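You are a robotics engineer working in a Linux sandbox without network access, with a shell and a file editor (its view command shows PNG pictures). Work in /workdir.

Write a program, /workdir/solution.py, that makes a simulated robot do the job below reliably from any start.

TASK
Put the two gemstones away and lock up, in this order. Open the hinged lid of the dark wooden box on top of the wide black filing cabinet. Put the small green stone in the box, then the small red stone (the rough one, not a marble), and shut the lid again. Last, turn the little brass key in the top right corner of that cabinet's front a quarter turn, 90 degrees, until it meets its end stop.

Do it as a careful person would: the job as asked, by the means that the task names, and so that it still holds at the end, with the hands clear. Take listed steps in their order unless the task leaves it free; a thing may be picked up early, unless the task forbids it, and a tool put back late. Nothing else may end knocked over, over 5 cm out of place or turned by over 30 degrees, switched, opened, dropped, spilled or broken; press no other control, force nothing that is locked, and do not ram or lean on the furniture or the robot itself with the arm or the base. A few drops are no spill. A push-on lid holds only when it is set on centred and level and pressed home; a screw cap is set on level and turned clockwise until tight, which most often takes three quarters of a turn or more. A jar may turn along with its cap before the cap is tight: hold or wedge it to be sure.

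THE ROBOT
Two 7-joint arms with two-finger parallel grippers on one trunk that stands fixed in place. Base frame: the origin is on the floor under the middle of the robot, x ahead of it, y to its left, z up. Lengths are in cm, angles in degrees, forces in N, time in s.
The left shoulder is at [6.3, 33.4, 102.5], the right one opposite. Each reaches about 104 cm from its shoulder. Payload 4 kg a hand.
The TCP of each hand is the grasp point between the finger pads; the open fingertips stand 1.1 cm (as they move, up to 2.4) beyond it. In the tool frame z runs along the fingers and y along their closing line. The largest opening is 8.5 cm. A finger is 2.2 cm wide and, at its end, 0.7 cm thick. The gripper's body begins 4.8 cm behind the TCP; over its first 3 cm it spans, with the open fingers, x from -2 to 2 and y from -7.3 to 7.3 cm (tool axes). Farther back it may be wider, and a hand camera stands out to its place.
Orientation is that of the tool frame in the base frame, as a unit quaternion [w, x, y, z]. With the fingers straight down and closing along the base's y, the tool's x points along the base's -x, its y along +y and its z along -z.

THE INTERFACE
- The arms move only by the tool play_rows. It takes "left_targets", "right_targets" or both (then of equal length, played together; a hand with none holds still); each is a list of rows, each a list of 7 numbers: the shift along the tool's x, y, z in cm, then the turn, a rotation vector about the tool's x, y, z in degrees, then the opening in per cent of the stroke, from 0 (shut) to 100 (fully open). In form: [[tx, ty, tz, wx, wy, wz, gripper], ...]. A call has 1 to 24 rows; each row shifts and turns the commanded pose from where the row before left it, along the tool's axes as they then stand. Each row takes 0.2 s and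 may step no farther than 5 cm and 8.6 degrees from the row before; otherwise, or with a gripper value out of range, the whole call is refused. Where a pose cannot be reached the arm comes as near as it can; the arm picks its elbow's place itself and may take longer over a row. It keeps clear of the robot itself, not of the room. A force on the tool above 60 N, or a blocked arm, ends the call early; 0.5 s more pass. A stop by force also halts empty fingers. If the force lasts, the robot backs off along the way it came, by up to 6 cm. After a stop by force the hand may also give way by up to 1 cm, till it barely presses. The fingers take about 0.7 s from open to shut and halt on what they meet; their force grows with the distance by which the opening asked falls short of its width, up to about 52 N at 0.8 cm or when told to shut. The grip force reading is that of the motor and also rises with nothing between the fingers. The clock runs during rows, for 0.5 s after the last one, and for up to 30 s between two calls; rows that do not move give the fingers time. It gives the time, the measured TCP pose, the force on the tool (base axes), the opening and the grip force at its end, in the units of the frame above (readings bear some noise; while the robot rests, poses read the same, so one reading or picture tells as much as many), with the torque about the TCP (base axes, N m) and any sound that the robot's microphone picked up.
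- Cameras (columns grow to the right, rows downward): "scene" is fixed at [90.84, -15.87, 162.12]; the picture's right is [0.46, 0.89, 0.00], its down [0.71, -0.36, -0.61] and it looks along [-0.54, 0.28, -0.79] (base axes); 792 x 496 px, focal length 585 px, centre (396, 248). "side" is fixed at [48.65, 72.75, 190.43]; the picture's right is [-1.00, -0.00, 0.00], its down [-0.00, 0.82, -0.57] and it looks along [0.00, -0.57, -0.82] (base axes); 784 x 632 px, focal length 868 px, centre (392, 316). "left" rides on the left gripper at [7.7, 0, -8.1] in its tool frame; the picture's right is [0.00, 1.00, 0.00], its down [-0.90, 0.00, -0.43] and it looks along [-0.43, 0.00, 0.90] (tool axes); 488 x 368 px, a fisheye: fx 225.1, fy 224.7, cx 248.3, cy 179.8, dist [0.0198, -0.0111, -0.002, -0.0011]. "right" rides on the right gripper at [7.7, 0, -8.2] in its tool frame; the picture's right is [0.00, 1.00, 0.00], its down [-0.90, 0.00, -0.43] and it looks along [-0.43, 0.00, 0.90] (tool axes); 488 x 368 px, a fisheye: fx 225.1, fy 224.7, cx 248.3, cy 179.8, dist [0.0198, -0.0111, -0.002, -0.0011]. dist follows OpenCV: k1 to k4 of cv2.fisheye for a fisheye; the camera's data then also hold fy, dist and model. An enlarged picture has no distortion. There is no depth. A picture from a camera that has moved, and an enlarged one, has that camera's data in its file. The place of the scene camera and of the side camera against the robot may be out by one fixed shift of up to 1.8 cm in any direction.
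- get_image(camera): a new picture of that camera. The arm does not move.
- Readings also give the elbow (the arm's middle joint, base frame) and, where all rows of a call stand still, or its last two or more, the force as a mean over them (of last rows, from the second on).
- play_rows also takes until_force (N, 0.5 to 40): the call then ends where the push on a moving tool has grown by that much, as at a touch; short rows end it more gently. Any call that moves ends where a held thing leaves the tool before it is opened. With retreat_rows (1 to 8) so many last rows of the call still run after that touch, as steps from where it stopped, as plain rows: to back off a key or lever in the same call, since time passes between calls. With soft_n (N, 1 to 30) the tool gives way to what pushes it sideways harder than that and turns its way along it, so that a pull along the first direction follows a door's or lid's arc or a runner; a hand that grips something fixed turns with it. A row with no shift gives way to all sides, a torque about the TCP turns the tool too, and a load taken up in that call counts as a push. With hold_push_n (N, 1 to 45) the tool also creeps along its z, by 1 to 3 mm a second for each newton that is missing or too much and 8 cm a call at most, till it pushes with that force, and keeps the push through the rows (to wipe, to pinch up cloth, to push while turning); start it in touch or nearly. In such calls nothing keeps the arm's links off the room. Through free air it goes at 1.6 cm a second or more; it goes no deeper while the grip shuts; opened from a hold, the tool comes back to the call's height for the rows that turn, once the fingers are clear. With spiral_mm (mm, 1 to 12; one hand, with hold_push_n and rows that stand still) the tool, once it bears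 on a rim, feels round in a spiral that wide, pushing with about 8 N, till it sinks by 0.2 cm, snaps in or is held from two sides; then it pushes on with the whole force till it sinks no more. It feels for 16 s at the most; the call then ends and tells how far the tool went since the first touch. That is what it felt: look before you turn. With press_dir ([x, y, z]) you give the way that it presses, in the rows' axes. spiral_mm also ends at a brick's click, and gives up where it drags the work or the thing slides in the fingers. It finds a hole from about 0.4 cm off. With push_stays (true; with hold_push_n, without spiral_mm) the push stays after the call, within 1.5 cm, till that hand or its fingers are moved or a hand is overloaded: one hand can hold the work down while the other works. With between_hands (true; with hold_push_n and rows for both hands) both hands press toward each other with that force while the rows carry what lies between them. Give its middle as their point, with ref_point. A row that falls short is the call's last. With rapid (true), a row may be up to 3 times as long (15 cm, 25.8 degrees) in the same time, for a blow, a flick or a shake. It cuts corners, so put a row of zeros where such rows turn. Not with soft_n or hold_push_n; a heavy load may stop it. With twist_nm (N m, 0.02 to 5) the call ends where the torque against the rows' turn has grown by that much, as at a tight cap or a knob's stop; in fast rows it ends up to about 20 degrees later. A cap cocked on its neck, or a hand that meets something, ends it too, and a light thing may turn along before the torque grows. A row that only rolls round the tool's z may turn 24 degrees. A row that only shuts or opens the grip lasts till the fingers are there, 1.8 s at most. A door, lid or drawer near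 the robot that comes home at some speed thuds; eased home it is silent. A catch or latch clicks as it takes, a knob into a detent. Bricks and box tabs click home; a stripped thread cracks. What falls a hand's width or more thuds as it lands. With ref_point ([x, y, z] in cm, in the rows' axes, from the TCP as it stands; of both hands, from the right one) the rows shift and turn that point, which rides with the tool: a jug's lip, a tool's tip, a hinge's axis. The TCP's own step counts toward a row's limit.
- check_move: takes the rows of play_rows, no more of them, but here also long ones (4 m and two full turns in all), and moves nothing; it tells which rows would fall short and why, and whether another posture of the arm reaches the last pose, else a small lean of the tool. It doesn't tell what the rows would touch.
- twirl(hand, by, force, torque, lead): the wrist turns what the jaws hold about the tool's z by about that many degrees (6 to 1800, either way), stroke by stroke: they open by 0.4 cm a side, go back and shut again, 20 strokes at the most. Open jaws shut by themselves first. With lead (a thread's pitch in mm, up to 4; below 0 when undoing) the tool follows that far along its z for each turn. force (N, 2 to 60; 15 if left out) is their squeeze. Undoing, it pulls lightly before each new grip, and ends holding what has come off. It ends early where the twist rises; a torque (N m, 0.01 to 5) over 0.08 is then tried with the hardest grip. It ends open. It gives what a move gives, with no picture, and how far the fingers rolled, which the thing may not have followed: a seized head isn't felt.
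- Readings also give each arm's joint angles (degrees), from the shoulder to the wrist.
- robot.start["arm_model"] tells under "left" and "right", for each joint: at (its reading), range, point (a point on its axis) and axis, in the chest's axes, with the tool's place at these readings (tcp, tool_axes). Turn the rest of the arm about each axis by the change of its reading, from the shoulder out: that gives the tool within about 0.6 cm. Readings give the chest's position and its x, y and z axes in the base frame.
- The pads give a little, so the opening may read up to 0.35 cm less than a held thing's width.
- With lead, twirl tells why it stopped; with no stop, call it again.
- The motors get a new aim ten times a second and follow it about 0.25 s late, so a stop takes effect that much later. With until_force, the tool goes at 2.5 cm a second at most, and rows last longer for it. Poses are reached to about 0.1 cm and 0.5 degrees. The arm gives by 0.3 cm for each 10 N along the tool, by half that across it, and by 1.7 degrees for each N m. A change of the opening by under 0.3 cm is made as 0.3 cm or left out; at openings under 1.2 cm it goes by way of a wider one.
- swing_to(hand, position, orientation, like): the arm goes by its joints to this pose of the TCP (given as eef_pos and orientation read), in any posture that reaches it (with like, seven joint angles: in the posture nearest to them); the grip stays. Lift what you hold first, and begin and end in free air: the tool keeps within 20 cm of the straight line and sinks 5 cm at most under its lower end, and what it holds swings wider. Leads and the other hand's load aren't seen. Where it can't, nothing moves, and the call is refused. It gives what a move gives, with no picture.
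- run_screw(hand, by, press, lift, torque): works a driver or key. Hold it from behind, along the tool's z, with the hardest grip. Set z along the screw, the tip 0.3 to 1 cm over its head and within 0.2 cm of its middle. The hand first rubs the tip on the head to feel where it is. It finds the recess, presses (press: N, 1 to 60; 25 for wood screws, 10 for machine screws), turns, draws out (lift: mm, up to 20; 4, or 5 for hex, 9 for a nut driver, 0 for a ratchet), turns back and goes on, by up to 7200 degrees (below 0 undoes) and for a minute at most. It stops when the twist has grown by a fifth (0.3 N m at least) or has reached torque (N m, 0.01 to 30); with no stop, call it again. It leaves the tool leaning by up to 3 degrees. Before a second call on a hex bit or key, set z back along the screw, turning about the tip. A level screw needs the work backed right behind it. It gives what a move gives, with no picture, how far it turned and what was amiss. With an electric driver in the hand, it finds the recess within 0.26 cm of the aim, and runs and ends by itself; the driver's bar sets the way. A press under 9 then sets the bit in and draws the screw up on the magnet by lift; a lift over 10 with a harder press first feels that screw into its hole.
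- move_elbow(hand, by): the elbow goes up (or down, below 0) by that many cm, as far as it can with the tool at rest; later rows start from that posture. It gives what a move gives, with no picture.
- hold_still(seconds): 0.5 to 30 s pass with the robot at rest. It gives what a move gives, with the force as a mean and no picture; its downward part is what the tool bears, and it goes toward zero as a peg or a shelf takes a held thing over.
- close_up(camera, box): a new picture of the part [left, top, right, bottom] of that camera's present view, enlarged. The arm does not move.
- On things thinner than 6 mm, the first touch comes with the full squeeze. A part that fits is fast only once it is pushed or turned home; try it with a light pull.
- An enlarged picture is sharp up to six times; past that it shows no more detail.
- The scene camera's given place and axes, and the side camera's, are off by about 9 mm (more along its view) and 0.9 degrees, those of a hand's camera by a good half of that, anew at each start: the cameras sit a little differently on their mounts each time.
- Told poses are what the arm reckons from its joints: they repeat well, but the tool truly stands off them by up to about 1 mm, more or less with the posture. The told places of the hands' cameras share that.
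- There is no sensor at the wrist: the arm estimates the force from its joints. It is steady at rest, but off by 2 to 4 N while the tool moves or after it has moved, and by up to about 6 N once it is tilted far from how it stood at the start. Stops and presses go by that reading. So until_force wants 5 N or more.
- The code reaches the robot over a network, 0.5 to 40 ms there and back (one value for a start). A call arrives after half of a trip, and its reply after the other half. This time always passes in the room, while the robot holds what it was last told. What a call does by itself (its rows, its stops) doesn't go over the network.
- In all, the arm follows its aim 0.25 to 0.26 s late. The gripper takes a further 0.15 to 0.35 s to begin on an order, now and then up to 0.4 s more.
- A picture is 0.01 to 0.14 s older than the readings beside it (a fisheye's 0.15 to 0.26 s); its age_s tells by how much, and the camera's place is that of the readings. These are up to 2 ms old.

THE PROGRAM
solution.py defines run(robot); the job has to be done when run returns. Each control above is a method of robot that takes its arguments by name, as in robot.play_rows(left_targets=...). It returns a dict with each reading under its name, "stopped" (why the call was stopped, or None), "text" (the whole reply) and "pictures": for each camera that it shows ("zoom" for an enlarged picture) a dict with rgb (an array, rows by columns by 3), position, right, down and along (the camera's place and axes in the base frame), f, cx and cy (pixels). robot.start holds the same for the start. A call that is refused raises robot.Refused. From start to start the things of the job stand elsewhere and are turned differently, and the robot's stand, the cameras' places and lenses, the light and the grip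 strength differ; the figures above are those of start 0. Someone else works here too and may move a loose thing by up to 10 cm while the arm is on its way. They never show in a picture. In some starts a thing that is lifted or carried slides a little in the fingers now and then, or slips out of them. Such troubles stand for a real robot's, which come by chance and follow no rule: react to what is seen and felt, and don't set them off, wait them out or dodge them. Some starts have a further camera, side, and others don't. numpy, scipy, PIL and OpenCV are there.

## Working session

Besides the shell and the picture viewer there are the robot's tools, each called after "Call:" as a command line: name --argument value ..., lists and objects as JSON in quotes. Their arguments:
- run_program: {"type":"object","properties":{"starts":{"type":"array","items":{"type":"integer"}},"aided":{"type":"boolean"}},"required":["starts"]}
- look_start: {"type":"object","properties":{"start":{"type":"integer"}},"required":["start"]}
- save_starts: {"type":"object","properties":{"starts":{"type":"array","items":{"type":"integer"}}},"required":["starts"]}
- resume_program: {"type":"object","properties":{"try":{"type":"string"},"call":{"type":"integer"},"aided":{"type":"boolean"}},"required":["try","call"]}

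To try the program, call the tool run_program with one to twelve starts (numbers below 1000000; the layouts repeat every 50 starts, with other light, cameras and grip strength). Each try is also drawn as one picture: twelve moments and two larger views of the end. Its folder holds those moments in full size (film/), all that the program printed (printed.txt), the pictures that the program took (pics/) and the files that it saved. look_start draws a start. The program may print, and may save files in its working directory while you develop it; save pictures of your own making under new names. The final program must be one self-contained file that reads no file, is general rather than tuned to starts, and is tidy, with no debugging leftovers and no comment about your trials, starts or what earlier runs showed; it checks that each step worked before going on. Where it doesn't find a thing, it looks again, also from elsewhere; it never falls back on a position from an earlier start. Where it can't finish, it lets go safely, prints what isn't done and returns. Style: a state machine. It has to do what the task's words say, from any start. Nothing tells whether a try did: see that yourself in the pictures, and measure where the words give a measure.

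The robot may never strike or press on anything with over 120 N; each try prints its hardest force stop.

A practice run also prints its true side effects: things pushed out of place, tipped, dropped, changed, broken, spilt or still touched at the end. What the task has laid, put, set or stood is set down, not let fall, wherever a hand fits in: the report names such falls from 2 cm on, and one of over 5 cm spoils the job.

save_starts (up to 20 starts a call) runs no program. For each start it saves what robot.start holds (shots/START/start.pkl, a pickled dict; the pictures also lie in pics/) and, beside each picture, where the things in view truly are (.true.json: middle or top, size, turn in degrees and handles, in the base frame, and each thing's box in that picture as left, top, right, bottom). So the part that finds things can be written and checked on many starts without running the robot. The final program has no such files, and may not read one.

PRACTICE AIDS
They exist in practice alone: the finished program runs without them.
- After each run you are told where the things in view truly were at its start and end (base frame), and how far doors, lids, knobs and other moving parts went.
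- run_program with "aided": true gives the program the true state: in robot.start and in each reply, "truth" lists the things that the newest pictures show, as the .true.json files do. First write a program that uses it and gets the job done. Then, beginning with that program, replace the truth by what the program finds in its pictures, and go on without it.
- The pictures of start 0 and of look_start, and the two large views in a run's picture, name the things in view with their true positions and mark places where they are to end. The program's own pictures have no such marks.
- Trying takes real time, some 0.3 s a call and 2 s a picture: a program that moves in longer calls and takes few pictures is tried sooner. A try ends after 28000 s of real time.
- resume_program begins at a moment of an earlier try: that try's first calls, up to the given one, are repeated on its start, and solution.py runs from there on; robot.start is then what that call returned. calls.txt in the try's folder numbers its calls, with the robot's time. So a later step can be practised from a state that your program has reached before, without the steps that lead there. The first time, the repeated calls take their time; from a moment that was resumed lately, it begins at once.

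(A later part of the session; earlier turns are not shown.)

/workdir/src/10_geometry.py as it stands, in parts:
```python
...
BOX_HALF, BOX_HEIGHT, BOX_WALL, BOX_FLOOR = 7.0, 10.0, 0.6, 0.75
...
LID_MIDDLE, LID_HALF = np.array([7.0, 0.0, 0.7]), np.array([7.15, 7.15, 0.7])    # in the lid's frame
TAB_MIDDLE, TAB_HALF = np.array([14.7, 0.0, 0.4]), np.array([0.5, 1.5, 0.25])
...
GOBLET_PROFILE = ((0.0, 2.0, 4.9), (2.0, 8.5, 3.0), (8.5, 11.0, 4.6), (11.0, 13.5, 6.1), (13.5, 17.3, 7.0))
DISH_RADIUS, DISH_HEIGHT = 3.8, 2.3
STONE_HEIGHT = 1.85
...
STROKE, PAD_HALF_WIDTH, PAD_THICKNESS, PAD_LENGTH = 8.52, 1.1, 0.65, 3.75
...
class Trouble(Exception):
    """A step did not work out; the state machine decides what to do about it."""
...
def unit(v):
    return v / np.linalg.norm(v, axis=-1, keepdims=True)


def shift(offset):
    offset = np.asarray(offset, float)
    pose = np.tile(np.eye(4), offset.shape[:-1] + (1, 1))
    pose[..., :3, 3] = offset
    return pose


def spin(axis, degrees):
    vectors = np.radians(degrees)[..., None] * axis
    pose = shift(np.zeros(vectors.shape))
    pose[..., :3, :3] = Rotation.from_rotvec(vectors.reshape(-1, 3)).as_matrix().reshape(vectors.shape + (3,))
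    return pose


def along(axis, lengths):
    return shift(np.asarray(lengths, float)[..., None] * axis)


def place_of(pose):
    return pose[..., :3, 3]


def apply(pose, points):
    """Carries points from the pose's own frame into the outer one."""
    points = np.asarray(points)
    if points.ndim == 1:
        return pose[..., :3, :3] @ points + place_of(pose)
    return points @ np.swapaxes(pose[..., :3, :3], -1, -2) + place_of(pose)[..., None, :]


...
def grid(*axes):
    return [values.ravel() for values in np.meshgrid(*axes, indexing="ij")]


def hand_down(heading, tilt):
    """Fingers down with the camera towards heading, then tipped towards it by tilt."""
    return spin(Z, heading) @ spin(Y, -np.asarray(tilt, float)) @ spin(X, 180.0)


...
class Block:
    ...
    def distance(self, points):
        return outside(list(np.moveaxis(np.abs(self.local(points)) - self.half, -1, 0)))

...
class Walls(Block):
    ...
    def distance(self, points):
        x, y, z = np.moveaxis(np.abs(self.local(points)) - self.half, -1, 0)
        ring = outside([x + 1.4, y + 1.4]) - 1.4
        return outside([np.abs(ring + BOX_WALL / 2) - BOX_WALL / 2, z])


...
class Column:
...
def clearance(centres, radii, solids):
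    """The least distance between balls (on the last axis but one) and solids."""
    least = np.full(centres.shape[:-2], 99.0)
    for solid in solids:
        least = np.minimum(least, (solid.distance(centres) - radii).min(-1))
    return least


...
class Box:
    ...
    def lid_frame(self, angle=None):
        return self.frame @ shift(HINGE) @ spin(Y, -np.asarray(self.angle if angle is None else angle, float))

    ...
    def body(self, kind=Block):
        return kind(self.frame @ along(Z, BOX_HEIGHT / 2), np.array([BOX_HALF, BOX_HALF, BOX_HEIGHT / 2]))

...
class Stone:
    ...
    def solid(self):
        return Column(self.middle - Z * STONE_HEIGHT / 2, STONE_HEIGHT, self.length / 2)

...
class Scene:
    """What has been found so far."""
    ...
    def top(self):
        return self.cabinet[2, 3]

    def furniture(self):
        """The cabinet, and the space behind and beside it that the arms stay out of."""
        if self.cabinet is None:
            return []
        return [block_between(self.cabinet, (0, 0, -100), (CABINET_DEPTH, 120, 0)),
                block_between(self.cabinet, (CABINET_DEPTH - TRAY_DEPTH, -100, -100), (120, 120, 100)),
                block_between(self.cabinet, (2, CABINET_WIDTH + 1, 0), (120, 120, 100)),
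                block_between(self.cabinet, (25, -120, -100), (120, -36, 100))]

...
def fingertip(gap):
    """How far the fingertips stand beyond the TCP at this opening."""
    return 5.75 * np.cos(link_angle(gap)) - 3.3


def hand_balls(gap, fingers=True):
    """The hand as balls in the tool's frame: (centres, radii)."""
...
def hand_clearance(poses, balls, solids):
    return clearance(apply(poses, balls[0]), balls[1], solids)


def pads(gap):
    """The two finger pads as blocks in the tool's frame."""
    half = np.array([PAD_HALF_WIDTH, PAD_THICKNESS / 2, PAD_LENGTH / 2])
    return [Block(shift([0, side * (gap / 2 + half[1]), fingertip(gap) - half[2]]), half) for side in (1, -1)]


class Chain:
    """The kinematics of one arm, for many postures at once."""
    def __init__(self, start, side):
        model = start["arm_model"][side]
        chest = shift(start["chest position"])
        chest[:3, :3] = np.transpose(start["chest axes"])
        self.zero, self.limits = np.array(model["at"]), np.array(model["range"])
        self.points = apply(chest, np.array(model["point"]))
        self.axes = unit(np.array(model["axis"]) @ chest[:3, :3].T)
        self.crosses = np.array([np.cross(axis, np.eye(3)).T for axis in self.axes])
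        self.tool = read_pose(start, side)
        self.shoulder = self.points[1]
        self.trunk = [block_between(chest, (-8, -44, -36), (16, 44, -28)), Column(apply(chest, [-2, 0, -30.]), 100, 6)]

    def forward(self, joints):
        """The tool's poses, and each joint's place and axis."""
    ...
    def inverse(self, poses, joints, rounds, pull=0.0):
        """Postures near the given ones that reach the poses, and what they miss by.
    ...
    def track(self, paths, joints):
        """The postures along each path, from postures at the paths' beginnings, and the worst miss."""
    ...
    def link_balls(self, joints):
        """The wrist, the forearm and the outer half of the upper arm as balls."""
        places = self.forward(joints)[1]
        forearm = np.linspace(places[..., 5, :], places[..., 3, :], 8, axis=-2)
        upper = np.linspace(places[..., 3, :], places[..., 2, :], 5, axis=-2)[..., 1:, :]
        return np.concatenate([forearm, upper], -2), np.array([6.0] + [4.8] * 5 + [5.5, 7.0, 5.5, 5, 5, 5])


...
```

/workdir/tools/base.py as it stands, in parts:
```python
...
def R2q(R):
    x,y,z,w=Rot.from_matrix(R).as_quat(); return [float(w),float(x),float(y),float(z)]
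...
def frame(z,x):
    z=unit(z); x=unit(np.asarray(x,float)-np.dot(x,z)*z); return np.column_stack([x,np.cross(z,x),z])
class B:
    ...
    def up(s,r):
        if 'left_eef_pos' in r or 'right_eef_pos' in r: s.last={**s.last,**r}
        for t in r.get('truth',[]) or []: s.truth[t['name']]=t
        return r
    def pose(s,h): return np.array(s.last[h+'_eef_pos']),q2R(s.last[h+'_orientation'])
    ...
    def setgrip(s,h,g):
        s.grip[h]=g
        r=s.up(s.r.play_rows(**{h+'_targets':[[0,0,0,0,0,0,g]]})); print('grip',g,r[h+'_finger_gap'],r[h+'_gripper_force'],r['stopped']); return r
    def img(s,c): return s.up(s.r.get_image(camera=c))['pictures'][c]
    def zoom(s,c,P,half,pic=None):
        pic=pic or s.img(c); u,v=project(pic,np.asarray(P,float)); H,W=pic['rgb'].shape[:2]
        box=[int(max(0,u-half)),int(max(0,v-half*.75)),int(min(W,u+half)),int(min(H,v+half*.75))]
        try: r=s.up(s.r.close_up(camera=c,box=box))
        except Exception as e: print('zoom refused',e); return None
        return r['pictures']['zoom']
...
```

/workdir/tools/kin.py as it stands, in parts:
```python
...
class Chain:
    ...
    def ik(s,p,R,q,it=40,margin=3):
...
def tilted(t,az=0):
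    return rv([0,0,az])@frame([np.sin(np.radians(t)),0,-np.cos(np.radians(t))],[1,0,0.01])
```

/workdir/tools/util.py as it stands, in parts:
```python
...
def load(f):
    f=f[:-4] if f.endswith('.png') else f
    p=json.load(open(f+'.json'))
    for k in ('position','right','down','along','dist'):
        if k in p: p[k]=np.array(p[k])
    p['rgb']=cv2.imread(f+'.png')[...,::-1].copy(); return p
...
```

```bash
cd /workdir; sed -i 's/block_between(self.cabinet, (25, -120, -100), (120, -36, 100))/block_between(self.cabinet, (28, -120, -100), (120, -45, 100))/; s/block_between(chest, (-8, -44, -36), (16, 44, -28)), Column(apply(chest, \[-2, 0, -30.\]), 100, 6)/block_between(chest, (-9, -48, -36), (16, 48, -28)), Column(apply(chest, [-6, 0, -30.]), 100, 6)/' src/10_geometry.py
cat > src/20_planning.py <<'E'

# ---------------------------------------------------------------- planning

@dataclass
class Plan:
    poses: np.ndarray       # the path, from the stand-off on
    joints: np.ndarray      # the posture at its beginning
    cost: float
    gap: float = 0.0        # the opening on the way in
    detail: object = None


def shortage(value, wanted):
    """0 where a value is as large as wanted, and 1 where there is nothing of it."""
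    return np.maximum(1 - value / wanted, 0)


def cheapest(plans):
    return min((plan for plan in plans if plan), key=lambda plan: plan.cost, default=None)


def pick_path(arm, paths, costs, solids, tries=240):
    """Of many tool paths, the cheapest that the arm can follow in one posture; its index is the detail."""
    chain = arm.chain
    costs = np.where(chain.stretch(paths).max(1) < 0, costs, np.inf)
    order = [i for i in np.argsort(costs)[:tries] if np.isfinite(costs[i])]
    best = None
    for begin in range(0, len(order), 30):
        if best and best.cost < costs[order[begin]] + 0.5:
            break
        seeds = arm.seeds()
        index = np.repeat(order[begin:begin + 30], len(seeds))
        joints, miss = chain.inverse(paths[index, 0], np.tile(seeds, (len(index) // len(seeds), 1)), 24, pull=0.5)
        index, joints = index[miss < 0.1], joints[miss < 0.1]
        if not len(index):
            continue
        postures, miss = chain.track(paths[index], joints)
        margin = chain.margin(postures).min(1)
        jump = np.abs(np.diff(postures, axis=1)).max((1, 2), initial=0)
        bend = np.abs(postures[..., 5]).min(1)
        room = clearance(*chain.link_balls(postures), solids + chain.trunk).min(1)
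        total = (costs[index] + 3 * shortage(margin, 25) ** 2 + 2 * shortage(bend, 25) + 4 * shortage(room, 4) ** 2
                 + (postures[:, 0, 5] < 0) + np.abs(joints - arm.ready).sum(1) / 400)
        total[(miss > 0.1) | (margin < 8) | (jump > 40) | (room < 0.7)] = np.inf
        i = total.argmin()
        if np.isfinite(total[i]) and (not best or total[i] < best.cost):
            best = Plan(paths[index[i]], joints[i], total[i], detail=index[i])
    return best


def stand_off(pose, distances, way=None):
    """Poses that lead up to a pose: along the tool, or along a given way."""
    way = -pose[..., :3, 2] if way is None else way
    return shift(np.asarray(distances, float)[:, None] * way[..., None, :]) @ pose[..., None, :, :]


@dataclass
class Pinch:
    """A hold on the tab by its two ends, on which the hand pivots while the lid swings.

    The pitch is the hand's angle about the hinge, from the lid's normal towards the tab; the lean
    tips the hand along the hinge; bite is how far the pads reach past the pivot, across and along them.
    """
    roll: float
    lean: float
    pitches: tuple
    angles: tuple
    pivot: tuple = (15.0, 0.0, 0.4)
    bite: tuple = (0.5, 0.5)

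    def gap(self):
        return 2 * TAB_HALF[1] * np.cos(np.radians(self.lean)) + 0.6 * abs(np.sin(np.radians(self.lean)))

    def in_lid(self, pitch):
        depth = fingertip(self.gap()) - self.bite[1] - TAB_HALF[1] * abs(np.sin(np.radians(self.lean)))
        across = (PAD_HALF_WIDTH - self.bite[0]) * np.cos(np.radians(self.roll))
        return (shift(self.pivot) @ spin(Y, pitch) @ spin(X, self.lean) @ hand_down(self.roll, 0)
                @ shift([across, 0, -depth]))

    def poses(self, box, angles):
        part = (np.asarray(angles) - self.angles[0]) / (self.angles[1] - self.angles[0])
        return box.lid_frame(angles) @ self.in_lid(self.pitches[0] + part * (self.pitches[1] - self.pitches[0]))


def deepest_bites(lean, pitches):
    """For each pair of pitches, the firmest pivot and bite that keep the pads off the lid between them."""
    pivots = ((14.95, 0.0, 0.4), (15.07, 0.0, 0.53), (15.07, 0.0, 0.27))
    holds = list(itertools.product(pivots, itertools.product(*[(0.14, 0.22, 0.3, 0.4, 0.55, 0.8)] * 2)))
    lid = Block(shift(LID_MIDDLE), LID_HALF)
    free, firmness = [], []
    for pivot, bite in holds:
        pinch = Pinch(0.0, lean, (0, 0), (0, 1), pivot, bite)
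        x, y, z = grid(np.linspace(-1, 1, 15), (-1, 1), np.linspace(-1, 1, 25))
        rim = np.stack([x, y, z], -1)[(abs(x) == 1) | (z == 1)]
        points = np.concatenate([apply(pad.frame, rim * pad.half) for pad in pads(pinch.gap())])
        free.append(lid.distance(apply(pinch.in_lid(pitches), points)).min(1) > 0.1)
        firmness.append(min(bite) + 0.1 * max(bite) + TAB_MIDDLE[0] + TAB_HALF[0] - pivot[0])
    blocked = np.cumsum(np.pad(~np.array(free), ((0, 0), (1, 0))), 1)
    found = {}
    for i, j in itertools.combinations_with_replacement(range(len(pitches)), 2):
        scores = np.where(blocked[:, j + 1] == blocked[:, i], firmness, 0)
        if scores.max() > 0:
            found[pitches[i], pitches[j]] = found[pitches[j], pitches[i]] = (scores.max(), *holds[scores.argmax()])
    return found


def plan_lid(arm, scene, targets):
    """A pinch that takes the lid to one of the target angles; the first of them is liked best."""
    box, solids = scene.box, scene.solids(lid=False)
    pitches = np.array([-42, -38, -34, -29, -22, -12, 0, 12, 24, 40, 56, 72, 88, 102, 114, 124, 133, 141, 148.0])
    leans = (0, 10, 19, 27, 34, 40)
    bites = {lean: deepest_bites(lean, pitches) for lean in leans}
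    best = None
    for target in targets:
        handicap = abs(target - targets[0]) / 4
        if best and best.cost < handicap + 2:
            break
        angles = np.linspace(box.angle, target, 9)
        pinches, paths, costs = [], [], []
        for lean, side, roll in itertools.product(leans, (1, -1), (0.0, 180.0)):
            for pair, (firmness, pivot, bite) in bites[lean].items() if lean or side > 0 else ():
                pivoting = (pair[1] - pair[0]) / (target - box.angle)
                if not -0.15 <= pivoting <= 1.4:
                    continue
                pinch = Pinch(roll, side * lean, pair, (box.angle, target), pivot, bite)
                swing = pinch.poses(box, angles)
                path = np.concatenate([stand_off(swing[0], [4]), swing, stand_off(swing[-1], [3])])
                if arm.chain.stretch(path).max() < 0 and path[:, 2, 2].max() < 0.35:
                    pinches.append(pinch)
                    paths.append(path)
                    costs.append(handicap + 12 * shortage(firmness, 0.8) ** 2 + (lean / 22) ** 2 + abs(pivoting)
                                 + 2 * shortage(path[:, 2, 2].max() * -1, 0.5) ** 2)
        if not paths:
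            continue
        keep = np.argsort(costs)[:700]
        pinches, paths, costs = [pinches[i] for i in keep], np.array(paths)[keep], np.array(costs)[keep]
        balls = hand_balls(4.2, fingers=False)
        room = hand_clearance(paths, balls, solids).min(1)
        to_lid = np.linalg.inv(box.lid_frame(angles)) @ paths[:, 1:-1]
        off_lid = hand_clearance(to_lid, balls, [Block(shift(LID_MIDDLE), LID_HALF)]).min(1)
        off_box = hand_clearance(paths, hand_balls(3.0), [box.body(Walls)]).min(1)
        costs += 5 * shortage(room, 2.0) ** 2 + 2 * shortage(off_lid, 0.6) ** 2
        costs[(room < 0.35) | (off_lid < 0.1) | (off_box < 0.05)] = np.inf
        plan = pick_path(arm, paths, costs, scene.solids(lid=False))
        if plan:
            best = cheapest([best, replace(plan, gap=pinches[plan.detail].gap() + 1.4, detail=pinches[plan.detail])])
    return best


def stone_grasps(stone, top, heading, tilt):
    """Tool poses that hold a lying stone, with the fingertips just off the cabinet's top."""
    tip = fingertip(stone.breadth(heading + 90))
    sine, cosine = np.sin(np.radians(tilt)), np.cos(np.radians(tilt))
    slide = np.clip(0.8 * np.tan(np.radians(tilt)), -0.6, 0.6)
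    depth = (stone.middle[2] - top - 0.3 - PAD_HALF_WIDTH * abs(sine) - abs(slide * sine) * -1) / cosine
    return shift(stone.middle) @ hand_down(heading, tilt) @ shift(np.stack([slide, 0 * tip, depth - tip], -1))


def plan_pick(arm, scene, stone, near=None):
    """A way to a lying stone; with near, one that begins close to that pose."""
    heading, tilt, spare, upward = grid(stone.heading + np.arange(0, 360, 10), np.arange(-50, 51, 10), (2.2, 1.2), (0, 1))
    grasps = stone_grasps(stone, scene.top(), heading, tilt)
    way = unit(np.where(upward[:, None] > 0, Z, -grasps[:, :3, 2]))
    paths = stand_off(grasps, [9, 6, 3, 1.5, 0], way)
    breadth = stone.breadth(heading + 90)
    gaps = np.round((breadth + spare) * 2) / 2
    others = scene.solids(but=[stone.name], furniture=False) + scene.furniture()[1:]
    room, above = np.full(len(paths), -1.0), np.zeros(len(paths))
    for gap in np.unique(gaps):
        some = (gaps == gap) & (arm.chain.stretch(paths).max(1) < 0)
        room[some] = hand_clearance(paths[some], hand_balls(gap), others).min(1)
        above[some] = hand_clearance(grasps[some], hand_balls(gap, fingers=False), scene.furniture()[:1])
    askew = np.radians(heading - stone.heading)
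    costs = (1.2 * np.sin(2 * askew) ** 2 + 2 * (breadth - stone.width) + (tilt / 30) ** 2 + (2.2 - spare)
             + 6 * shortage(room, 2.0) ** 2 + 0.1 * upward)
    if near is not None:
        costs += Rotation.from_matrix(near[:3, :3].T @ grasps[:, :3, :3]).magnitude() * 2
    costs[(room < 0.25) | (above < 0.8)] = np.inf
    plan = pick_path(arm, paths, costs, scene.solids())
    return plan and replace(plan, gap=gaps[plan.detail], detail=(heading[plan.detail], tilt[plan.detail]))


def stone_sag(poses, stone, held):
    """How far a held stone reaches below its middle; held is its frame in the tool's."""
    upward = (poses @ held)[..., 2, :3]
    return np.linalg.norm(upward * [stone.length / 2, stone.width / 2, STONE_HEIGHT / 2], axis=-1)


def plan_stow(arm, scene, stone, held, gap):
    """A way into the box that brings the held stone as near to its floor as the hand fits."""
    box, rng = scene.box, np.random.default_rng(1)
    floor = box.frame[2, 3] + BOX_FLOOR
    balls = hand_balls(gap + 0.8)
    inside = [s for s in scene.stones if s.name != stone.name and s.middle is not None and box.holds(s.middle)]
    outer = [solid for solid in scene.solids(but=[s.name for s in scene.stones]) if not isinstance(solid, Walls)]
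    outer = [solid for solid in outer if solid.distance(apply(box.frame, 14 * Z)) < 30]
    to_shoulder = arm.chain.shoulder - place_of(box.frame)
    away = np.degrees(np.arctan2(-to_shoulder[1], -to_shoulder[0]))

    def rate(values):
        x, y, lift, heading, tilt, lean, upward = values.T
        poses = hand_down(heading, tilt) @ spin(X, lean)
        middle = apply(box.frame, np.stack([x, y, 0 * x], -1))
        middle[:, 2] = floor + stone_sag(poses, stone, held) + np.abs(lift)
        poses = shift(middle - apply(poses, place_of(held))) @ poses
        way = unit(upward.clip(0, 1)[:, None] * Z - (1 - upward.clip(0, 1))[:, None] * poses[:, :3, 2])
        paths = np.concatenate([stand_off(along(Z, 0.8) @ poses, [13.5, 9, 6, 3, 0], way), poses[:, None]], 1)
        carried = apply(paths, place_of(held))[..., None, :]
        walls = np.minimum(hand_clearance(paths, balls, [box.body(Walls)]),
                           clearance(carried, stone.length / 2 - 0.2, [box.body(Walls), box.lid()])).min(1)
        room = hand_clearance(paths[:, ::2], balls, outer).min(1)
        room = np.minimum(room, hand_clearance(poses, balls, [box.lid()]))
        tips = apply(poses, balls[0])[..., 2].min(1) - 0.36 - floor
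        stretch = arm.chain.stretch(paths).max(1)
        apart = np.min([np.linalg.norm((middle - s.middle)[:, :2], axis=1) for s in inside] or [np.hypot(x, y) * 1.3], 0)
        beside = hand_clearance(poses, balls, [s.solid() for s in inside])
        costs = (2.5 * np.abs(lift) + 5 * shortage(walls, 0.8) ** 2 + 5 * shortage(room, 1.2) ** 2
                 + 6 * shortage(tips, 0.3) * 0.3 + (4 if inside else 1.5) * shortage(apart, 4.0) + 0.5 * shortage(beside, 0.3).clip(0, 3)
                 + (tilt / 45) ** 2 + (lean / 25) ** 2 + 2 * np.maximum(stretch + 1.0, 0))
        return paths, costs, (walls > 0.25) & (room > 0.3) & (stretch < 0) & (np.abs(lift) < 4)

    paths, costs, lifts = [], [], []
    facing = np.degrees(np.arctan2(box.frame[1, 0], box.frame[0, 0]))
    for heading in facing + np.arange(45, 360, 90):
        mean = np.array([0, 0, 0.3, heading, 12 * np.cos(np.radians(heading - away)), 0, 0.3])
        spread = np.array([2, 2, 0.8, 15, 18, 10, 0.4])
        for _ in range(9):
            values = mean + spread * rng.standard_normal((130, 7))
            path, cost, fits = rate(values)
            elite = values[np.argsort(cost)[:16]]
            mean, spread = elite.mean(0), 0.35 * spread + 0.75 * elite.std(0)
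            keep = [i for i in np.argsort(cost)[:4] if fits[i]]
            paths.extend(path[keep])
            costs.extend(cost[keep])
            lifts.extend(np.abs(values[keep, 2]))
    plan = pick_path(arm, np.array(paths), np.array(costs), scene.solids()) if paths else None
    return plan and replace(plan, gap=gap, detail=lifts[plan.detail])


def key_poses(key, slope, roll, angles):
    """Tool poses that hold the key's bow while it turns; key is the bow's middle, x into the lock."""
    sine, cosine = np.sin(np.radians(slope)), np.cos(np.radians(slope))
    bite = 0.9
    back = bite * cosine + PAD_HALF_WIDTH * sine - 0.9
    return (key @ spin(X, angles) @ along(X, -max(back, 0)) @ hand_down(0.0, 90 - slope) @ spin(Z, roll)
            @ along(Z, bite - fingertip(0.3)))


def plan_key(arm, scene, key, begin):
    slopes, rolls = grid((0, 10, 20, 30, 40, 50), (0.0, 180.0))
    turns = [key_poses(key, slope, roll, np.linspace(begin, 98, 8)) for slope, roll in zip(slopes, rolls)]
    paths = np.array([np.concatenate([stand_off(t[0], [7, 3]), t, stand_off(t[-1], [3, 7])]) for t in turns])
    room = hand_clearance(paths, hand_balls(2.5, fingers=False), scene.solids() + arm.chain.trunk).min(1)
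    costs = np.where(room > 0.8, (slopes / 35) ** 2 + 4 * shortage(room, 3) ** 2 + rolls / 180, np.inf)
    plan = pick_path(arm, paths, costs, scene.solids())
    return plan and replace(plan, gap=2.5, detail=(slopes[plan.detail], rolls[plan.detail]))


def plan_transit(chain, begin, end, ready, balls, solids):
    """Postures to swing through from one posture to another, clear of the solids."""
    rng = np.random.default_rng(2)
    parts = np.linspace(0, 1, 14)[:, None]

    def rooms(joints):
        hand = hand_clearance(chain.forward(joints)[0], balls, solids)
        return np.minimum(hand, clearance(*chain.link_balls(joints), solids))

    def rate(routes):
        joints = routes[:, :-1, None] + parts * np.diff(routes, axis=1)[:, :, None]
        joints = joints.reshape(len(routes), -1, 7)
        tool = place_of(chain.forward(joints)[0])
        from_ends = [np.abs(joints - posture).max(-1) for posture in (begin, end)]
        wanted = np.minimum.reduce([np.full(joints.shape[:2], 2.5)] + [r + d / 8 for r, d in zip(at_ends, from_ends)])
        lack = np.maximum(wanted - rooms(joints), 0).max(1)
        length = np.linalg.norm(np.diff(tool, axis=1), axis=-1).sum(1)
        return lack, length / 10 + np.abs(np.diff(routes, axis=1)).max(-1).sum(1) / 60 + 8 * lack

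    at_ends = rooms(np.array([begin, end])) - 0.1
    if rate(np.array([[begin, end]]))[0][0] == 0:
        return [end]
    best, mean, spread = None, np.linspace(begin, end, 4)[1:3], np.full((2, 7), 14.0)
    for count in range(12):
        vias = mean + spread * rng.standard_normal((36, 2, 7))
        if count == 0:
            homeward = np.array([1, 1, 1, 1, 0.5, 0.5, 0]) * (ready - mean)
            vias = 0.4 * vias + 0.6 * mean + rng.uniform(0, 1, (36, 1, 1)) * homeward
        vias = np.clip(vias, chain.limits[:, 0] + 10, chain.limits[:, 1] - 10)
        lack, cost = rate(np.concatenate([np.tile(begin, (36, 1, 1)), vias, np.tile(end, (36, 1, 1))], 1))
        elite = np.argsort(cost)[:6]
        mean, spread = vias[elite].mean(0), 0.5 * spread + 0.5 * vias[elite].std(0)
        if best is None or cost[elite[0]] < best[0]:
            best = cost[elite[0]], lack[elite[0]], vias[elite[0]]
        if count >= 3 and best[1] < 0.3:
            break
    if best[1] > 1.5:
        raise Trouble("no clear way for the arm")
    return [*best[2], end]

E
cat > tools/plantest.py <<'E'
import sys,time,pickle,json,glob
exec(open('/workdir/src/10_geometry.py').read()); exec(open('/workdir/src/20_planning.py').read())
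def truth(i):
    T={}
    for f in glob.glob(f'/workdir/shots/{i%50}/pics/*.true.json'):
        for t in json.load(open(f))['things']: T[t['name']]=t
    return T
class FakeArm:
    def __init__(s,start,side):
        s.side=side; s.chain=Chain(start,side); sg=1 if side=='left' else -1
        q=s.chain.zero.copy(); q[6]-=180
        s.ready=s.chain.inverse((shift([38,sg*27,110])@hand_down(0.,36))[None],q[None],60,pull=.5)[0][0]
    def seeds(s):
        base=np.array([s.ready]*6); base[:,1]=30; base[:,3]=70; base[:,0]=15; base[:,2]=0; base[:,4]=0; base[:,5]=55
        base[:,6]=[-120,0,120,-120,0,120]; base[3:,5]=-45
        return base
def make(i,lay=None):
    T=truth(i); key=np.array(T['filing cabinet key']['pivot']); b=T['keepsake box']
    sc=Scene(cabinet=shift([key[0],key[1]-3.5,72]))
    sc.box=Box(shift([*b['centre'][:2],72])@spin(Z,b['yaw']-90.))
    for n,nn,L,W in(('green','malachite stone',3.5,2.7),('red','jasper stone',4.0,3.1)):
        sc.stones.append(Stone(n,L,W,(),np.array(T[nn]['centre']),T[nn]['yaw']))
    k=key*[1,1,0]
    sc.clutter['goblet']=[Column(k+[33.5,20.5,72+a],b-a,r) for a,b,r in GOBLET_PROFILE]
    sc.clutter['dish']=[Column(k+[6,38.5,72],DISH_HEIGHT,DISH_RADIUS)]
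    sc.clutter['rings']=[Column(k+[28,50.5,99],28,15)]
    return sc,key
start=pickle.load(open('/workdir/shots/0/start.pkl','rb')); A={s:FakeArm(start,s) for s in('left','right')}
np.set_printoptions(precision=1,suppress=True,linewidth=200)
if __name__=='__main__':
    print(A['left'].ready,A['right'].ready)
    for i in map(int,sys.argv[2:]) if len(sys.argv)>2 else range(40):
        sc,key=make(i); t=time.time()
        if sys.argv[1]=='lid':
            p=plan_lid(A['right'],sc,(97,90,82,74))
            d=p and p.detail
            print(i,p and f"c{p.cost:.1f} roll{d.roll:.0f} lean{d.lean} pitch{np.array(d.pitches)} to{d.angles[1]} piv{d.pivot[2]} bite{d.bite} q{p.joints.round()}",f't{time.time()-t:.1f}',flush=True)
E
OMP_NUM_THREADS=1 python3 tools/plantest.py lid
```

```text
[ 23.9 -22.    0.5 123.9  19.1  46.1 -32.7] [ 21.1 -22.   -1.  123.8  17.6  45.6 -30.9]
0 c2.1 roll0 lean0 pitch[ 56. 124.] to97 piv0.4 bite(0.8, 0.3) q[ -7.  71. -12.  45. -42.  84. -63.] t0.9
1 c9.0 roll180 lean-27 pitch[12. 40.] to90 piv0.27 bite(0.4, 0.8) q[  36.   55.   12.   61.    9.   41. -105.] t2.4
2 c1.1 roll0 lean0 pitch[12. 40.] to97 piv0.53 bite(0.55, 0.55) q[40. 59. -2. 42. 11. 87. 49.] t1.4
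3 c10.9 roll180 lean0 pitch[ 72. 141.] to74 piv0.27 bite(0.8, 0.22) q[  60.   84.   51.   48.   27.   51. -106.] t1.3
4 c1.4 roll180 lean0 pitch[ 12. 114.] to97 piv0.27 bite(0.55, 0.55) q[ 13.  32. -17.  99.  20.  40. -31.] t0.7
5 None t1.6
6 c1.3 roll0 lean0 pitch[-12.  40.] to97 piv0.53 bite(0.55, 0.55) q[ 28.  67.  -7.  24.  14.  80. -38.] t1.0
7 c4.0 roll0 lean0 pitch[ 56. 133.] to90 piv0.27 bite(0.8, 0.4) q[-20.  61.  -5.  69. -63.  60. -60.] t1.0
8 c2.2 roll0 lean0 pitch[-22.  56.] to97 piv0.53 bite(0.4, 0.55) q[ 17.  65.  -9.  33.  18.  63. -27.] t0.8
9 c1.5 roll0 lean0 pitch[-12.  72.] to97 piv0.53 bite(0.55, 0.55) q[ 20.  61. -16.  39.  15.  69.  -1.] t1.2
10 c2.6 roll0 lean0 pitch[ 56. 133.] to97 piv0.27 bite(0.8, 0.4) q[ 46.  47.   9. 107. 117.  35.  24.] t0.6
11 c2.0 roll0 lean0 pitch[ 56. 114.] to97 piv0.27 bite(0.55, 0.55) q[-13.  74. -13.  39. -40.  89. -64.] t0.8
12 c1.7 roll180 lean-10 pitch[-12.  24.] to97 piv0.27 bite(0.55, 0.8) q[  19.   64.  -15.   34.    6.   69. -111.] t0.9
13 c2.2 roll0 lean0 pitch[ 56. 133.] to97 piv0.27 bite(0.8, 0.4) q[-16.  55.  -6.  86. -73.  51. -50.] t0.7
14 None t1.2
15 c1.4 roll0 lean0 pitch[ 56. 114.] to97 piv0.27 bite(0.55, 0.55) q[-11.  58.  -8.  77. -54.  68. -49.] t0.7
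16 c1.4 roll0 lean0 pitch[ 56. 114.] to97 piv0.27 bite(0.55, 0.55) q[ 63.  49.   6. 102.  77.  52.  36.] t0.7
17 c3.9 roll0 lean0 pitch[-29.  56.] to97 piv0.53 bite(0.22, 0.8) q[ 20.  62. -10.  43.  23.  50. -29.] t1.4
18 c13.7 roll180 lean-19 pitch[-34.  12.] to74 piv0.53 bite(0.14, 0.8) q[ 11.  71.   6.  28. -40.  61. -90.] t1.8
19 c1.1 roll0 lean0 pitch[-12.  40.] to97 piv0.53 bite(0.55, 0.55) q[ 18.  51.  -5.  57.  14.  64. -54.] t1.2
20 c1.6 roll0 lean0 pitch[-12.  40.] to97 piv0.53 bite(0.55, 0.55) q[ 19.  69.  -1.  19.  11.  85. -56.] t1.0
21 c1.4 roll0 lean0 pitch[-12.  56.] to97 piv0.53 bite(0.55, 0.55) q[ 17.  56. -10.  48.  14.  66. -27.] t1.2
22 c1.6 roll0 lean0 pitch[-12.  72.] to97 piv0.53 bite(0.55, 0.55) q[ 20.  63. -11.  34.   8.  72.   6.] t1.1
23 c4.5 roll180 lean10 pitch[-22.  24.] to97 piv0.53 bite(0.4, 0.8) q[  9.  61. -43.  55.  48.  54. 132.] t1.8
24 c1.3 roll0 lean0 pitch[-12.  56.] to97 piv0.53 bite(0.55, 0.55) q[ 16.  56.  -9.  47.  14.  66. -33.] t1.1
25 c4.4 roll180 lean0 pitch[ 24. 124.] to90 piv0.4 bite(0.55, 0.3) q[17. 46.  1. 74. -0. 36.  0.] t1.1
26 c5.2 roll0 lean0 pitch[-34.  56.] to97 piv0.53 bite(0.14, 0.8) q[ 17.  64.  -8.  39.  24.  46. -30.] t1.3
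27 c6.9 roll0 lean0 pitch[ 56. 133.] to82 piv0.27 bite(0.8, 0.4) q[-11.  80. -10.  24. -45.  89. -74.] t1.1
28 c2.9 roll180 lean-10 pitch[-22.  24.] to97 piv0.53 bite(0.4, 0.8) q[  10.   69.    1.   23.  -20.   72. -106.] t0.9
29 c1.7 roll180 lean0 pitch[ 56. 114.] to97 piv0.27 bite(0.55, 0.55) q[  67.   70.   36.   55.   22.   73. -110.] t0.8
30 c3.3 roll180 lean0 pitch[ 24. 133.] to97 piv0.4 bite(0.22, 0.22) q[ 17.  44. -10.  79.  26.  37. -39.] t0.7
31 c1.9 roll0 lean0 pitch[ 56. 124.] to97 piv0.4 bite(0.8, 0.3) q[ 55.  48.   9. 103.  88.  43.  36.] t0.7
32 c1.3 roll0 lean0 pitch[ 56. 114.] to97 piv0.27 bite(0.55, 0.55) q[-24.  51.  -6.  98. -73.  55. -38.] t0.7
33 c1.2 roll0 lean0 pitch[ 0. 40.] to97 piv0.53 bite(0.55, 0.55) q[ 14.  62.  -3.  33.   3.  85. -65.] t1.2
34 c1.5 roll0 lean0 pitch[-12.  56.] to97 piv0.53 bite(0.55, 0.55) q[ 35.  51.   9.  59. -14.  61.  34.] t1.2
35 c3.9 roll180 lean-19 pitch[-22.  24.] to97 piv0.53 bite(0.4, 0.8) q[  15.   68.    3.   29.  -18.   59. -107.] t1.3
36 c6.8 roll0 lean0 pitch[ 56. 133.] to82 piv0.27 bite(0.8, 0.4) q[ -6.  72.  -8.  43. -51.  73. -72.] t1.2
37 c2.3 roll0 lean0 pitch[-22.  56.] to97 piv0.53 bite(0.4, 0.55) q[14. 60. -5. 43. -6. 58. 29.] t0.9
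38 c10.7 roll0 lean-27 pitch[24. 56.] to82 piv0.27 bite(0.14, 0.8) q[30. 48. -0. 80. 46. 31. 60.] t1.6
39 c4.1 roll0 lean0 pitch[ 56. 133.] to90 piv0.27 bite(0.8, 0.4) q[-15.  63.  -5.  65. -60.  63. -61.] t1.1
```

```bash
cd /workdir
cat > tools/e6.py <<'E'
def run(robot):
    b=B(robot); C={h:Chain(robot.start,h) for h in('left','right')}; meta=[]
    def swing(h,p,R,seed=None):
        q0=np.array(b.last[h+'_joint angles']) if seed is None else seed
        q,e=C[h].ik(np.array(p,float),R,q0)
        try: r=b.up(robot.swing_to(hand=h,position=[float(x) for x in p],orientation=R2q(R),like=[float(x) for x in q[0]]))
        except robot.Refused as x: print('refused',x); return
        b.up(robot.hold_still(seconds=.5))
    def keep(tag,h,pic):
        if pic is not None: meta.append(dict(tag=tag,hand=h,pic=pic,pose=b.pose(h),gap=b.last[h+'_finger_gap']))
    for h in('left','right'): keep('start',h,robot.start['pictures'][h])
    for h,q in(('left',[23.9,-22.,0.5,123.9,19.1,46.1,-32.7]),('right',[21.1,-22.,-1.,123.8,17.6,45.6,-30.9])):
        swing(h,[38,27*(1 if h=='left' else -1),110],tilted(36),np.array(q))
    for g in (0,100):
        b.up(robot.play_rows(left_targets=[[0]*6+[g]]*3,right_targets=[[0]*6+[g]]*3)); b.up(robot.hold_still(seconds=.5))
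        for h in('left','right'):
            if g: keep('ready',h,b.img(h))
            keep(f'fz{g}',h,b.up(robot.close_up(camera=h,box=[148,150,348,350]))['pictures']['zoom'])
    for i,(p,R) in enumerate([([44,16,120],tilted(75,15)),([42,36,116],tilted(72,-5))]):
        swing('left',p,R); keep(f'l{i}','left',b.img('left'))
    swing('left',[38,27,110],tilted(36))
    h='right'
    for i,(p,R) in enumerate([([62,-16,112],tilted(34,5)),([76,-6,110],tilted(48,22)),([62,4,112],tilted(45,30))]):
        swing(h,p,R); keep(f's{i}',h,b.img(h))
    if abs(robot.start['pictures']['scene']['position'][0]-90.84)<3 and 'side' in robot.start['pictures']:
        pic=robot.start['pictures']['side']; P=np.array([40,0,100.]); v=unit(P+[0,0,5]-pic['position'])
        z=unit(np.array([0,0,-1.])-v*(-v[2])); side=np.cross(z,v)
        swing('left',[30,50,110],tilted(36,30))
        for n,R in(('y',frame(z,side*np.sign(side[0]))),('x',frame(z,v))):
            swing(h,P,R); b.setgrip(h,35); p,Q=b.pose(h); keep('hand'+n,h,b.zoom('side',p-Q[:,2]*5,95))
    pickle.dump(meta,open('meta.pkl','wb'))
E
cat tools/base.py tools/kin.py tools/e6.py > solution.py
```

```text
(no output)
```

Call:
run_program --starts '[0,52,103,64,118,69,78,132]'

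```text
start 0: the program ran to its end; ended at 70 s after 43 calls; force stops 0; side effects: none; picture: runs/008_start0/film.png
truly, at the start (base frame, cm): keepsake box lid middle [65.2, 1.2, 82.8], turned to -0.0 degrees (shut 0.0, open 100.0); malachite stone middle [61.2, 18.2, 72.9], turned -66.0 degrees; keepsake box middle [65.2, 1.2, 77.0], turned 13.0 degrees; jasper stone middle [74.3, 19.9, 72.9], turned 22.0 degrees; filing cabinet key middle [53.9, -8.5, 70.1], turned to -0.0 degrees (shut 0.0, open 90.0)
truly, at the end (base frame, cm): keepsake box lid middle [65.2, 1.2, 82.8], turned to -0.0 degrees (shut 0.0, open 100.0); malachite stone middle [61.2, 18.2, 72.9], turned -66.0 degrees; keepsake box middle [65.2, 1.2, 77.0], turned 13.0 degrees; jasper stone middle [74.3, 19.9, 72.9], turned 22.0 degrees; filing cabinet key middle [53.9, -8.5, 70.1], turned to -0.0 degrees (shut 0.0, open 90.0); marble middle [60.9, 29.0, 73.2], turned 0.0 degrees
truly, parts that move: keepsake box lid turns from 0 (shut) to 100 (open) degrees: -0 at the start, -0 to -0 on the way, -0 at the end; filing cabinet key turns from 0 (shut) to 90 (open) degrees: -0 at the start, -0 to -0 on the way, -0 at the end
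grip 35 2.99 0.1 None
grip 35 2.99 0.1 None

start 52: the program ran to its end; ended at 53 s after 31 calls; force stops 0; side effects: none; picture: runs/008_start52/film.png
truly, at the start (base frame, cm): keepsake box lid middle [57.1, -5.4, 82.8], turned to -0.0 degrees (shut 0.0, open 100.0); malachite stone middle [57.2, 4.6, 72.9], turned 2.0 degrees; keepsake box middle [57.1, -5.4, 77.0], turned -178.0 degrees; jasper stone middle [69.3, -1.7, 72.9], turned 0.0 degrees; filing cabinet key middle [48.9, -13.5, 70.1], turned to -0.0 degrees (shut 0.0, open 90.0); marble middle [55.9, 24.0, 73.2], turned 0.0 degrees; marble middle [55.9, 26.0, 73.2], turned 0.0 degrees; marble middle [57.7, 25.0, 73.2], turned 0.0 degrees; small dish middle [56.5, 25.0, 72.9], turned 0.0 degrees
truly, at the end (base frame, cm): keepsake box lid middle [57.1, -5.4, 82.8], turned to -0.0 degrees (shut 0.0, open 100.0); malachite stone middle [57.2, 4.6, 72.9], turned 2.0 degrees; keepsake box middle [57.1, -5.4, 77.0], turned -178.0 degrees; jasper stone middle [69.3, -1.7, 72.9], turned 0.0 degrees; filing cabinet key middle [48.9, -13.5, 70.1], turned to -0.0 degrees (shut 0.0, open 90.0); clay goblet middle [84.0, 7.0, 80.6], turned 0.0 degrees; marble middle [55.9, 26.0, 73.2], turned 0.0 degrees; marble middle [55.9, 24.0, 73.2], turned 0.0 degrees; small dish middle [56.5, 25.0, 72.9], turned 0.0 degrees; marble middle [57.7, 25.0, 73.2], turned 0.0 degrees
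truly, parts that move: keepsake box lid turns from 0 (shut) to 100 (open) degrees: -0 at the start, -0 to -0 on the way, -0 at the end; filing cabinet key turns from 0 (shut) to 90 (open) degrees: -0 at the start, -0 to -0 on the way, -0 at the end

start 103: the program ran to its end; ended at 53 s after 31 calls; force stops 0; side effects: none; picture: runs/008_start103/film.png
truly, at the start (base frame, cm): keepsake box lid middle [90.3, -10.8, 82.8], turned to -0.0 degrees (shut 0.0, open 100.0); malachite stone middle [60.5, 0.5, 72.9], turned 66.0 degrees; keepsake box middle [90.3, -10.8, 77.0], turned -124.0 degrees; jasper stone middle [69.5, -3.7, 72.9], turned -73.0 degrees; filing cabinet key middle [53.9, -13.5, 70.1], turned to -0.0 degrees (shut 0.0, open 90.0)
truly, at the end (base frame, cm): keepsake box lid middle [90.3, -10.8, 82.8], turned to -0.0 degrees (shut 0.0, open 100.0); malachite stone middle [60.5, 0.5, 72.9], turned 66.0 degrees; keepsake box middle [90.3, -10.8, 77.0], turned -124.0 degrees; jasper stone middle [69.5, -3.7, 72.9], turned -73.0 degrees; filing cabinet key middle [53.9, -13.5, 70.1], turned to -0.0 degrees (shut 0.0, open 90.0); clay goblet middle [89.0, 7.0, 80.6], turned 0.0 degrees; marble middle [60.9, 26.0, 73.2], turned 0.0 degrees; marble middle [60.9, 24.0, 73.2], turned 0.0 degrees; marble middle [62.7, 25.0, 73.2], turned 0.0 degrees; small dish middle [61.5, 25.0, 72.9], turned 0.0 degrees
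truly, parts that move: keepsake box lid turns from 0 (shut) to 100 (open) degrees: -0 at the start, -0 to -0 on the way, -0 at the end; filing cabinet key turns from 0 (shut) to 90 (open) degrees: -0 at the start, -0 to -0 on the way, -0 at the end

start 64: the program ran to its end; ended at 54 s after 31 calls; force stops 0; side effects: none; picture: runs/008_start64/film.png
truly, at the start (base frame, cm): keepsake box lid middle [85.6, -10.0, 82.8], turned to -0.0 degrees (shut 0.0, open 100.0); malachite stone middle [57.8, 9.5, 72.9], turned 6.0 degrees; keepsake box middle [85.6, -10.0, 77.0], turned 96.0 degrees; jasper stone middle [62.8, 6.7, 72.9], turned -82.0 degrees; filing cabinet key middle [53.9, -13.5, 70.1], turned to -0.0 degrees (shut 0.0, open 90.0)
truly, at the end (base frame, cm): keepsake box lid middle [85.6, -10.0, 82.8], turned to -0.0 degrees (shut 0.0, open 100.0); malachite stone middle [57.8, 9.5, 72.9], turned 6.0 degrees; keepsake box middle [85.6, -10.0, 77.0], turned 96.0 degrees; jasper stone middle [62.8, 6.7, 72.9], turned -82.0 degrees; filing cabinet key middle [53.9, -13.5, 70.1], turned to -0.0 degrees (shut 0.0, open 90.0); clay goblet middle [89.0, 7.0, 80.6], turned 0.0 degrees; marble middle [60.9, 26.0, 73.2], turned 0.0 degrees; marble middle [60.9, 24.0, 73.2], turned 0.0 degrees; marble middle [62.7, 25.0, 73.2], turned 0.0 degrees; small dish middle [61.5, 25.0, 72.9], turned 0.0 degrees
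truly, parts that move: keepsake box lid turns from 0 (shut) to 100 (open) degrees: -0 at the start, -0 to -0 on the way, -0 at the end; filing cabinet key turns from 0 (shut) to 90 (open) degrees: -0 at the start, -0 to -0 on the way, -0 at the end

start 118: the program ran to its end; ended at 53 s after 31 calls; force stops 0; side effects: none; picture: runs/008_start118/film.png
truly, at the start (base frame, cm): keepsake box lid middle [87.3, -10.5, 82.8], turned to -0.0 degrees (shut 0.0, open 100.0); malachite stone middle [68.3, -1.8, 72.9], turned -71.0 degrees; keepsake box middle [87.3, -10.5, 77.0], turned -178.0 degrees; jasper stone middle [70.9, 12.8, 72.9], turned -174.0 degrees; filing cabinet key middle [48.9, -13.5, 70.1], turned to -0.0 degrees (shut 0.0, open 90.0)
truly, at the end (base frame, cm): keepsake box lid middle [87.3, -10.5, 82.8], turned to -0.0 degrees (shut 0.0, open 100.0); malachite stone middle [68.3, -1.8, 72.9], turned -71.0 degrees; keepsake box middle [87.3, -10.5, 77.0], turned -178.0 degrees; jasper stone middle [70.9, 12.8, 72.9], turned -174.0 degrees; filing cabinet key middle [48.9, -13.5, 70.1], turned to -0.0 degrees (shut 0.0, open 90.0); clay goblet middle [84.0, 7.0, 80.6], turned 0.0 degrees; marble middle [55.9, 26.0, 73.2], turned 0.0 degrees; marble middle [55.9, 24.0, 73.2], turned 0.0 degrees; small dish middle [56.5, 25.0, 72.9], turned 0.0 degrees; marble middle [57.7, 25.0, 73.2], turned 0.0 degrees
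truly, parts that move: keepsake box lid turns from 0 (shut) to 100 (open) degrees: -0 at the start, -0 to -0 on the way, -0 at the end; filing cabinet key turns from 0 (shut) to 90 (open) degrees: -0 at the start, -0 to -0 on the way, -0 at the end

start 69: the program ran to its end; ended at 54 s after 31 calls; force stops 0; side effects: none; picture: runs/008_start69/film.png
truly, at the start (base frame, cm): keepsake box lid middle [64.1, -11.5, 82.8], turned to -0.0 degrees (shut 0.0, open 100.0); malachite stone middle [61.4, 10.5, 72.9], turned 42.0 degrees; keepsake box middle [64.1, -11.5, 77.0], turned 62.0 degrees; jasper stone middle [91.9, 13.7, 72.9], turned 8.0 degrees; filing cabinet key middle [53.9, -18.5, 70.1], turned to -0.0 degrees (shut 0.0, open 90.0)
truly, at the end (base frame, cm): keepsake box lid middle [64.1, -11.5, 82.8], turned to -0.0 degrees (shut 0.0, open 100.0); malachite stone middle [61.4, 10.5, 72.9], turned 42.0 degrees; keepsake box middle [64.1, -11.5, 77.0], turned 62.0 degrees; jasper stone middle [91.9, 13.7, 72.9], turned 8.0 degrees; filing cabinet key middle [53.9, -18.5, 70.1], turned to -0.0 degrees (shut 0.0, open 90.0); marble middle [60.9, 19.0, 73.2], turned 0.0 degrees; marble middle [62.7, 20.0, 73.2], turned 0.0 degrees; marble middle [60.9, 21.0, 73.2], turned 0.0 degrees; small dish middle [61.5, 20.0, 72.9], turned 0.0 degrees; clay goblet middle [89.0, 2.0, 80.6], turned 0.0 degrees
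truly, parts that move: keepsake box lid turns from 0 (shut) to 100 (open) degrees: -0 at the start, -0 to -0 on the way, -0 at the end; filing cabinet key turns from 0 (shut) to 90 (open) degrees: -0 at the start, -0 to -0 on the way, -0 at the end

start 78: the program ran to its end; ended at 52 s after 31 calls; force stops 0; side effects: none; picture: runs/008_start78/film.png
truly, at the start (base frame, cm): keepsake box lid middle [82.6, -16.8, 82.8], turned to -0.0 degrees (shut 0.0, open 100.0); malachite stone middle [61.8, -3.2, 72.9], turned 30.0 degrees; keepsake box middle [82.6, -16.8, 77.0], turned 172.0 degrees; jasper stone middle [88.8, 15.0, 72.9], turned -102.0 degrees; filing cabinet key middle [53.9, -18.5, 70.1], turned to -0.0 degrees (shut 0.0, open 90.0)
truly, at the end (base frame, cm): keepsake box lid middle [82.6, -16.8, 82.8], turned to -0.0 degrees (shut 0.0, open 100.0); malachite stone middle [61.8, -3.2, 72.9], turned 30.0 degrees; keepsake box middle [82.6, -16.8, 77.0], turned 172.0 degrees; jasper stone middle [88.8, 15.0, 72.9], turned -102.0 degrees; filing cabinet key middle [53.9, -18.5, 70.1], turned to -0.0 degrees (shut 0.0, open 90.0); marble middle [60.9, 19.0, 73.2], turned 0.0 degrees; marble middle [62.7, 20.0, 73.2], turned 0.0 degrees; marble middle [60.9, 21.0, 73.2], turned 0.0 degrees; small dish middle [61.5, 20.0, 72.9], turned 0.0 degrees; clay goblet middle [89.0, 2.0, 80.6], turned 0.0 degrees
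truly, parts that move: keepsake box lid turns from 0 (shut) to 100 (open) degrees: -0 at the start, -0 to -0 on the way, -0 at the end; filing cabinet key turns from 0 (shut) to 90 (open) degrees: -0 at the start, -0 to -0 on the way, -0 at the end

start 132: the program ran to its end; ended at 53 s after 31 calls; force stops 0; side effects: none; picture: runs/008_start132/film.png
truly, at the start (base frame, cm): keepsake box lid middle [69.2, -15.5, 82.8], turned to -0.0 degrees (shut 0.0, open 100.0); malachite stone middle [54.5, -6.4, 72.9], turned 83.0 degrees; keepsake box middle [69.2, -15.5, 77.0], turned -27.0 degrees; jasper stone middle [89.1, 15.2, 72.9], turned 69.0 degrees; filing cabinet key middle [48.9, -18.5, 70.1], turned to -0.0 degrees (shut 0.0, open 90.0); marble middle [55.9, 19.0, 73.2], turned 0.0 degrees; marble middle [55.9, 21.0, 73.2], turned 0.0 degrees; marble middle [57.7, 20.0, 73.2], turned 0.0 degrees; small dish middle [56.5, 20.0, 72.9], turned 0.0 degrees
truly, at the end (base frame, cm): keepsake box lid middle [69.2, -15.5, 82.8], turned to -0.0 degrees (shut 0.0, open 100.0); malachite stone middle [54.5, -6.4, 72.9], turned 83.0 degrees; keepsake box middle [69.2, -15.5, 77.0], turned -27.0 degrees; jasper stone middle [89.1, 15.2, 72.9], turned 69.0 degrees; filing cabinet key middle [48.9, -18.5, 70.1], turned to -0.0 degrees (shut 0.0, open 90.0); clay goblet middle [84.0, 2.0, 80.6], turned 0.0 degrees; marble middle [55.9, 21.0, 73.2], turned 0.0 degrees; marble middle [55.9, 19.0, 73.2], turned 0.0 degrees; marble middle [57.7, 20.0, 73.2], turned 0.0 degrees; small dish middle [56.5, 20.0, 72.9], turned 0.0 degrees
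truly, parts that move: keepsake box lid turns from 0 (shut) to 100 (open) degrees: -0 at the start, -0 to -0 on the way, -0 at the end; filing cabinet key turns from 0 (shut) to 90 (open) degrees: -0 at the start, -0 to -0 on the way, -0 at the end
```

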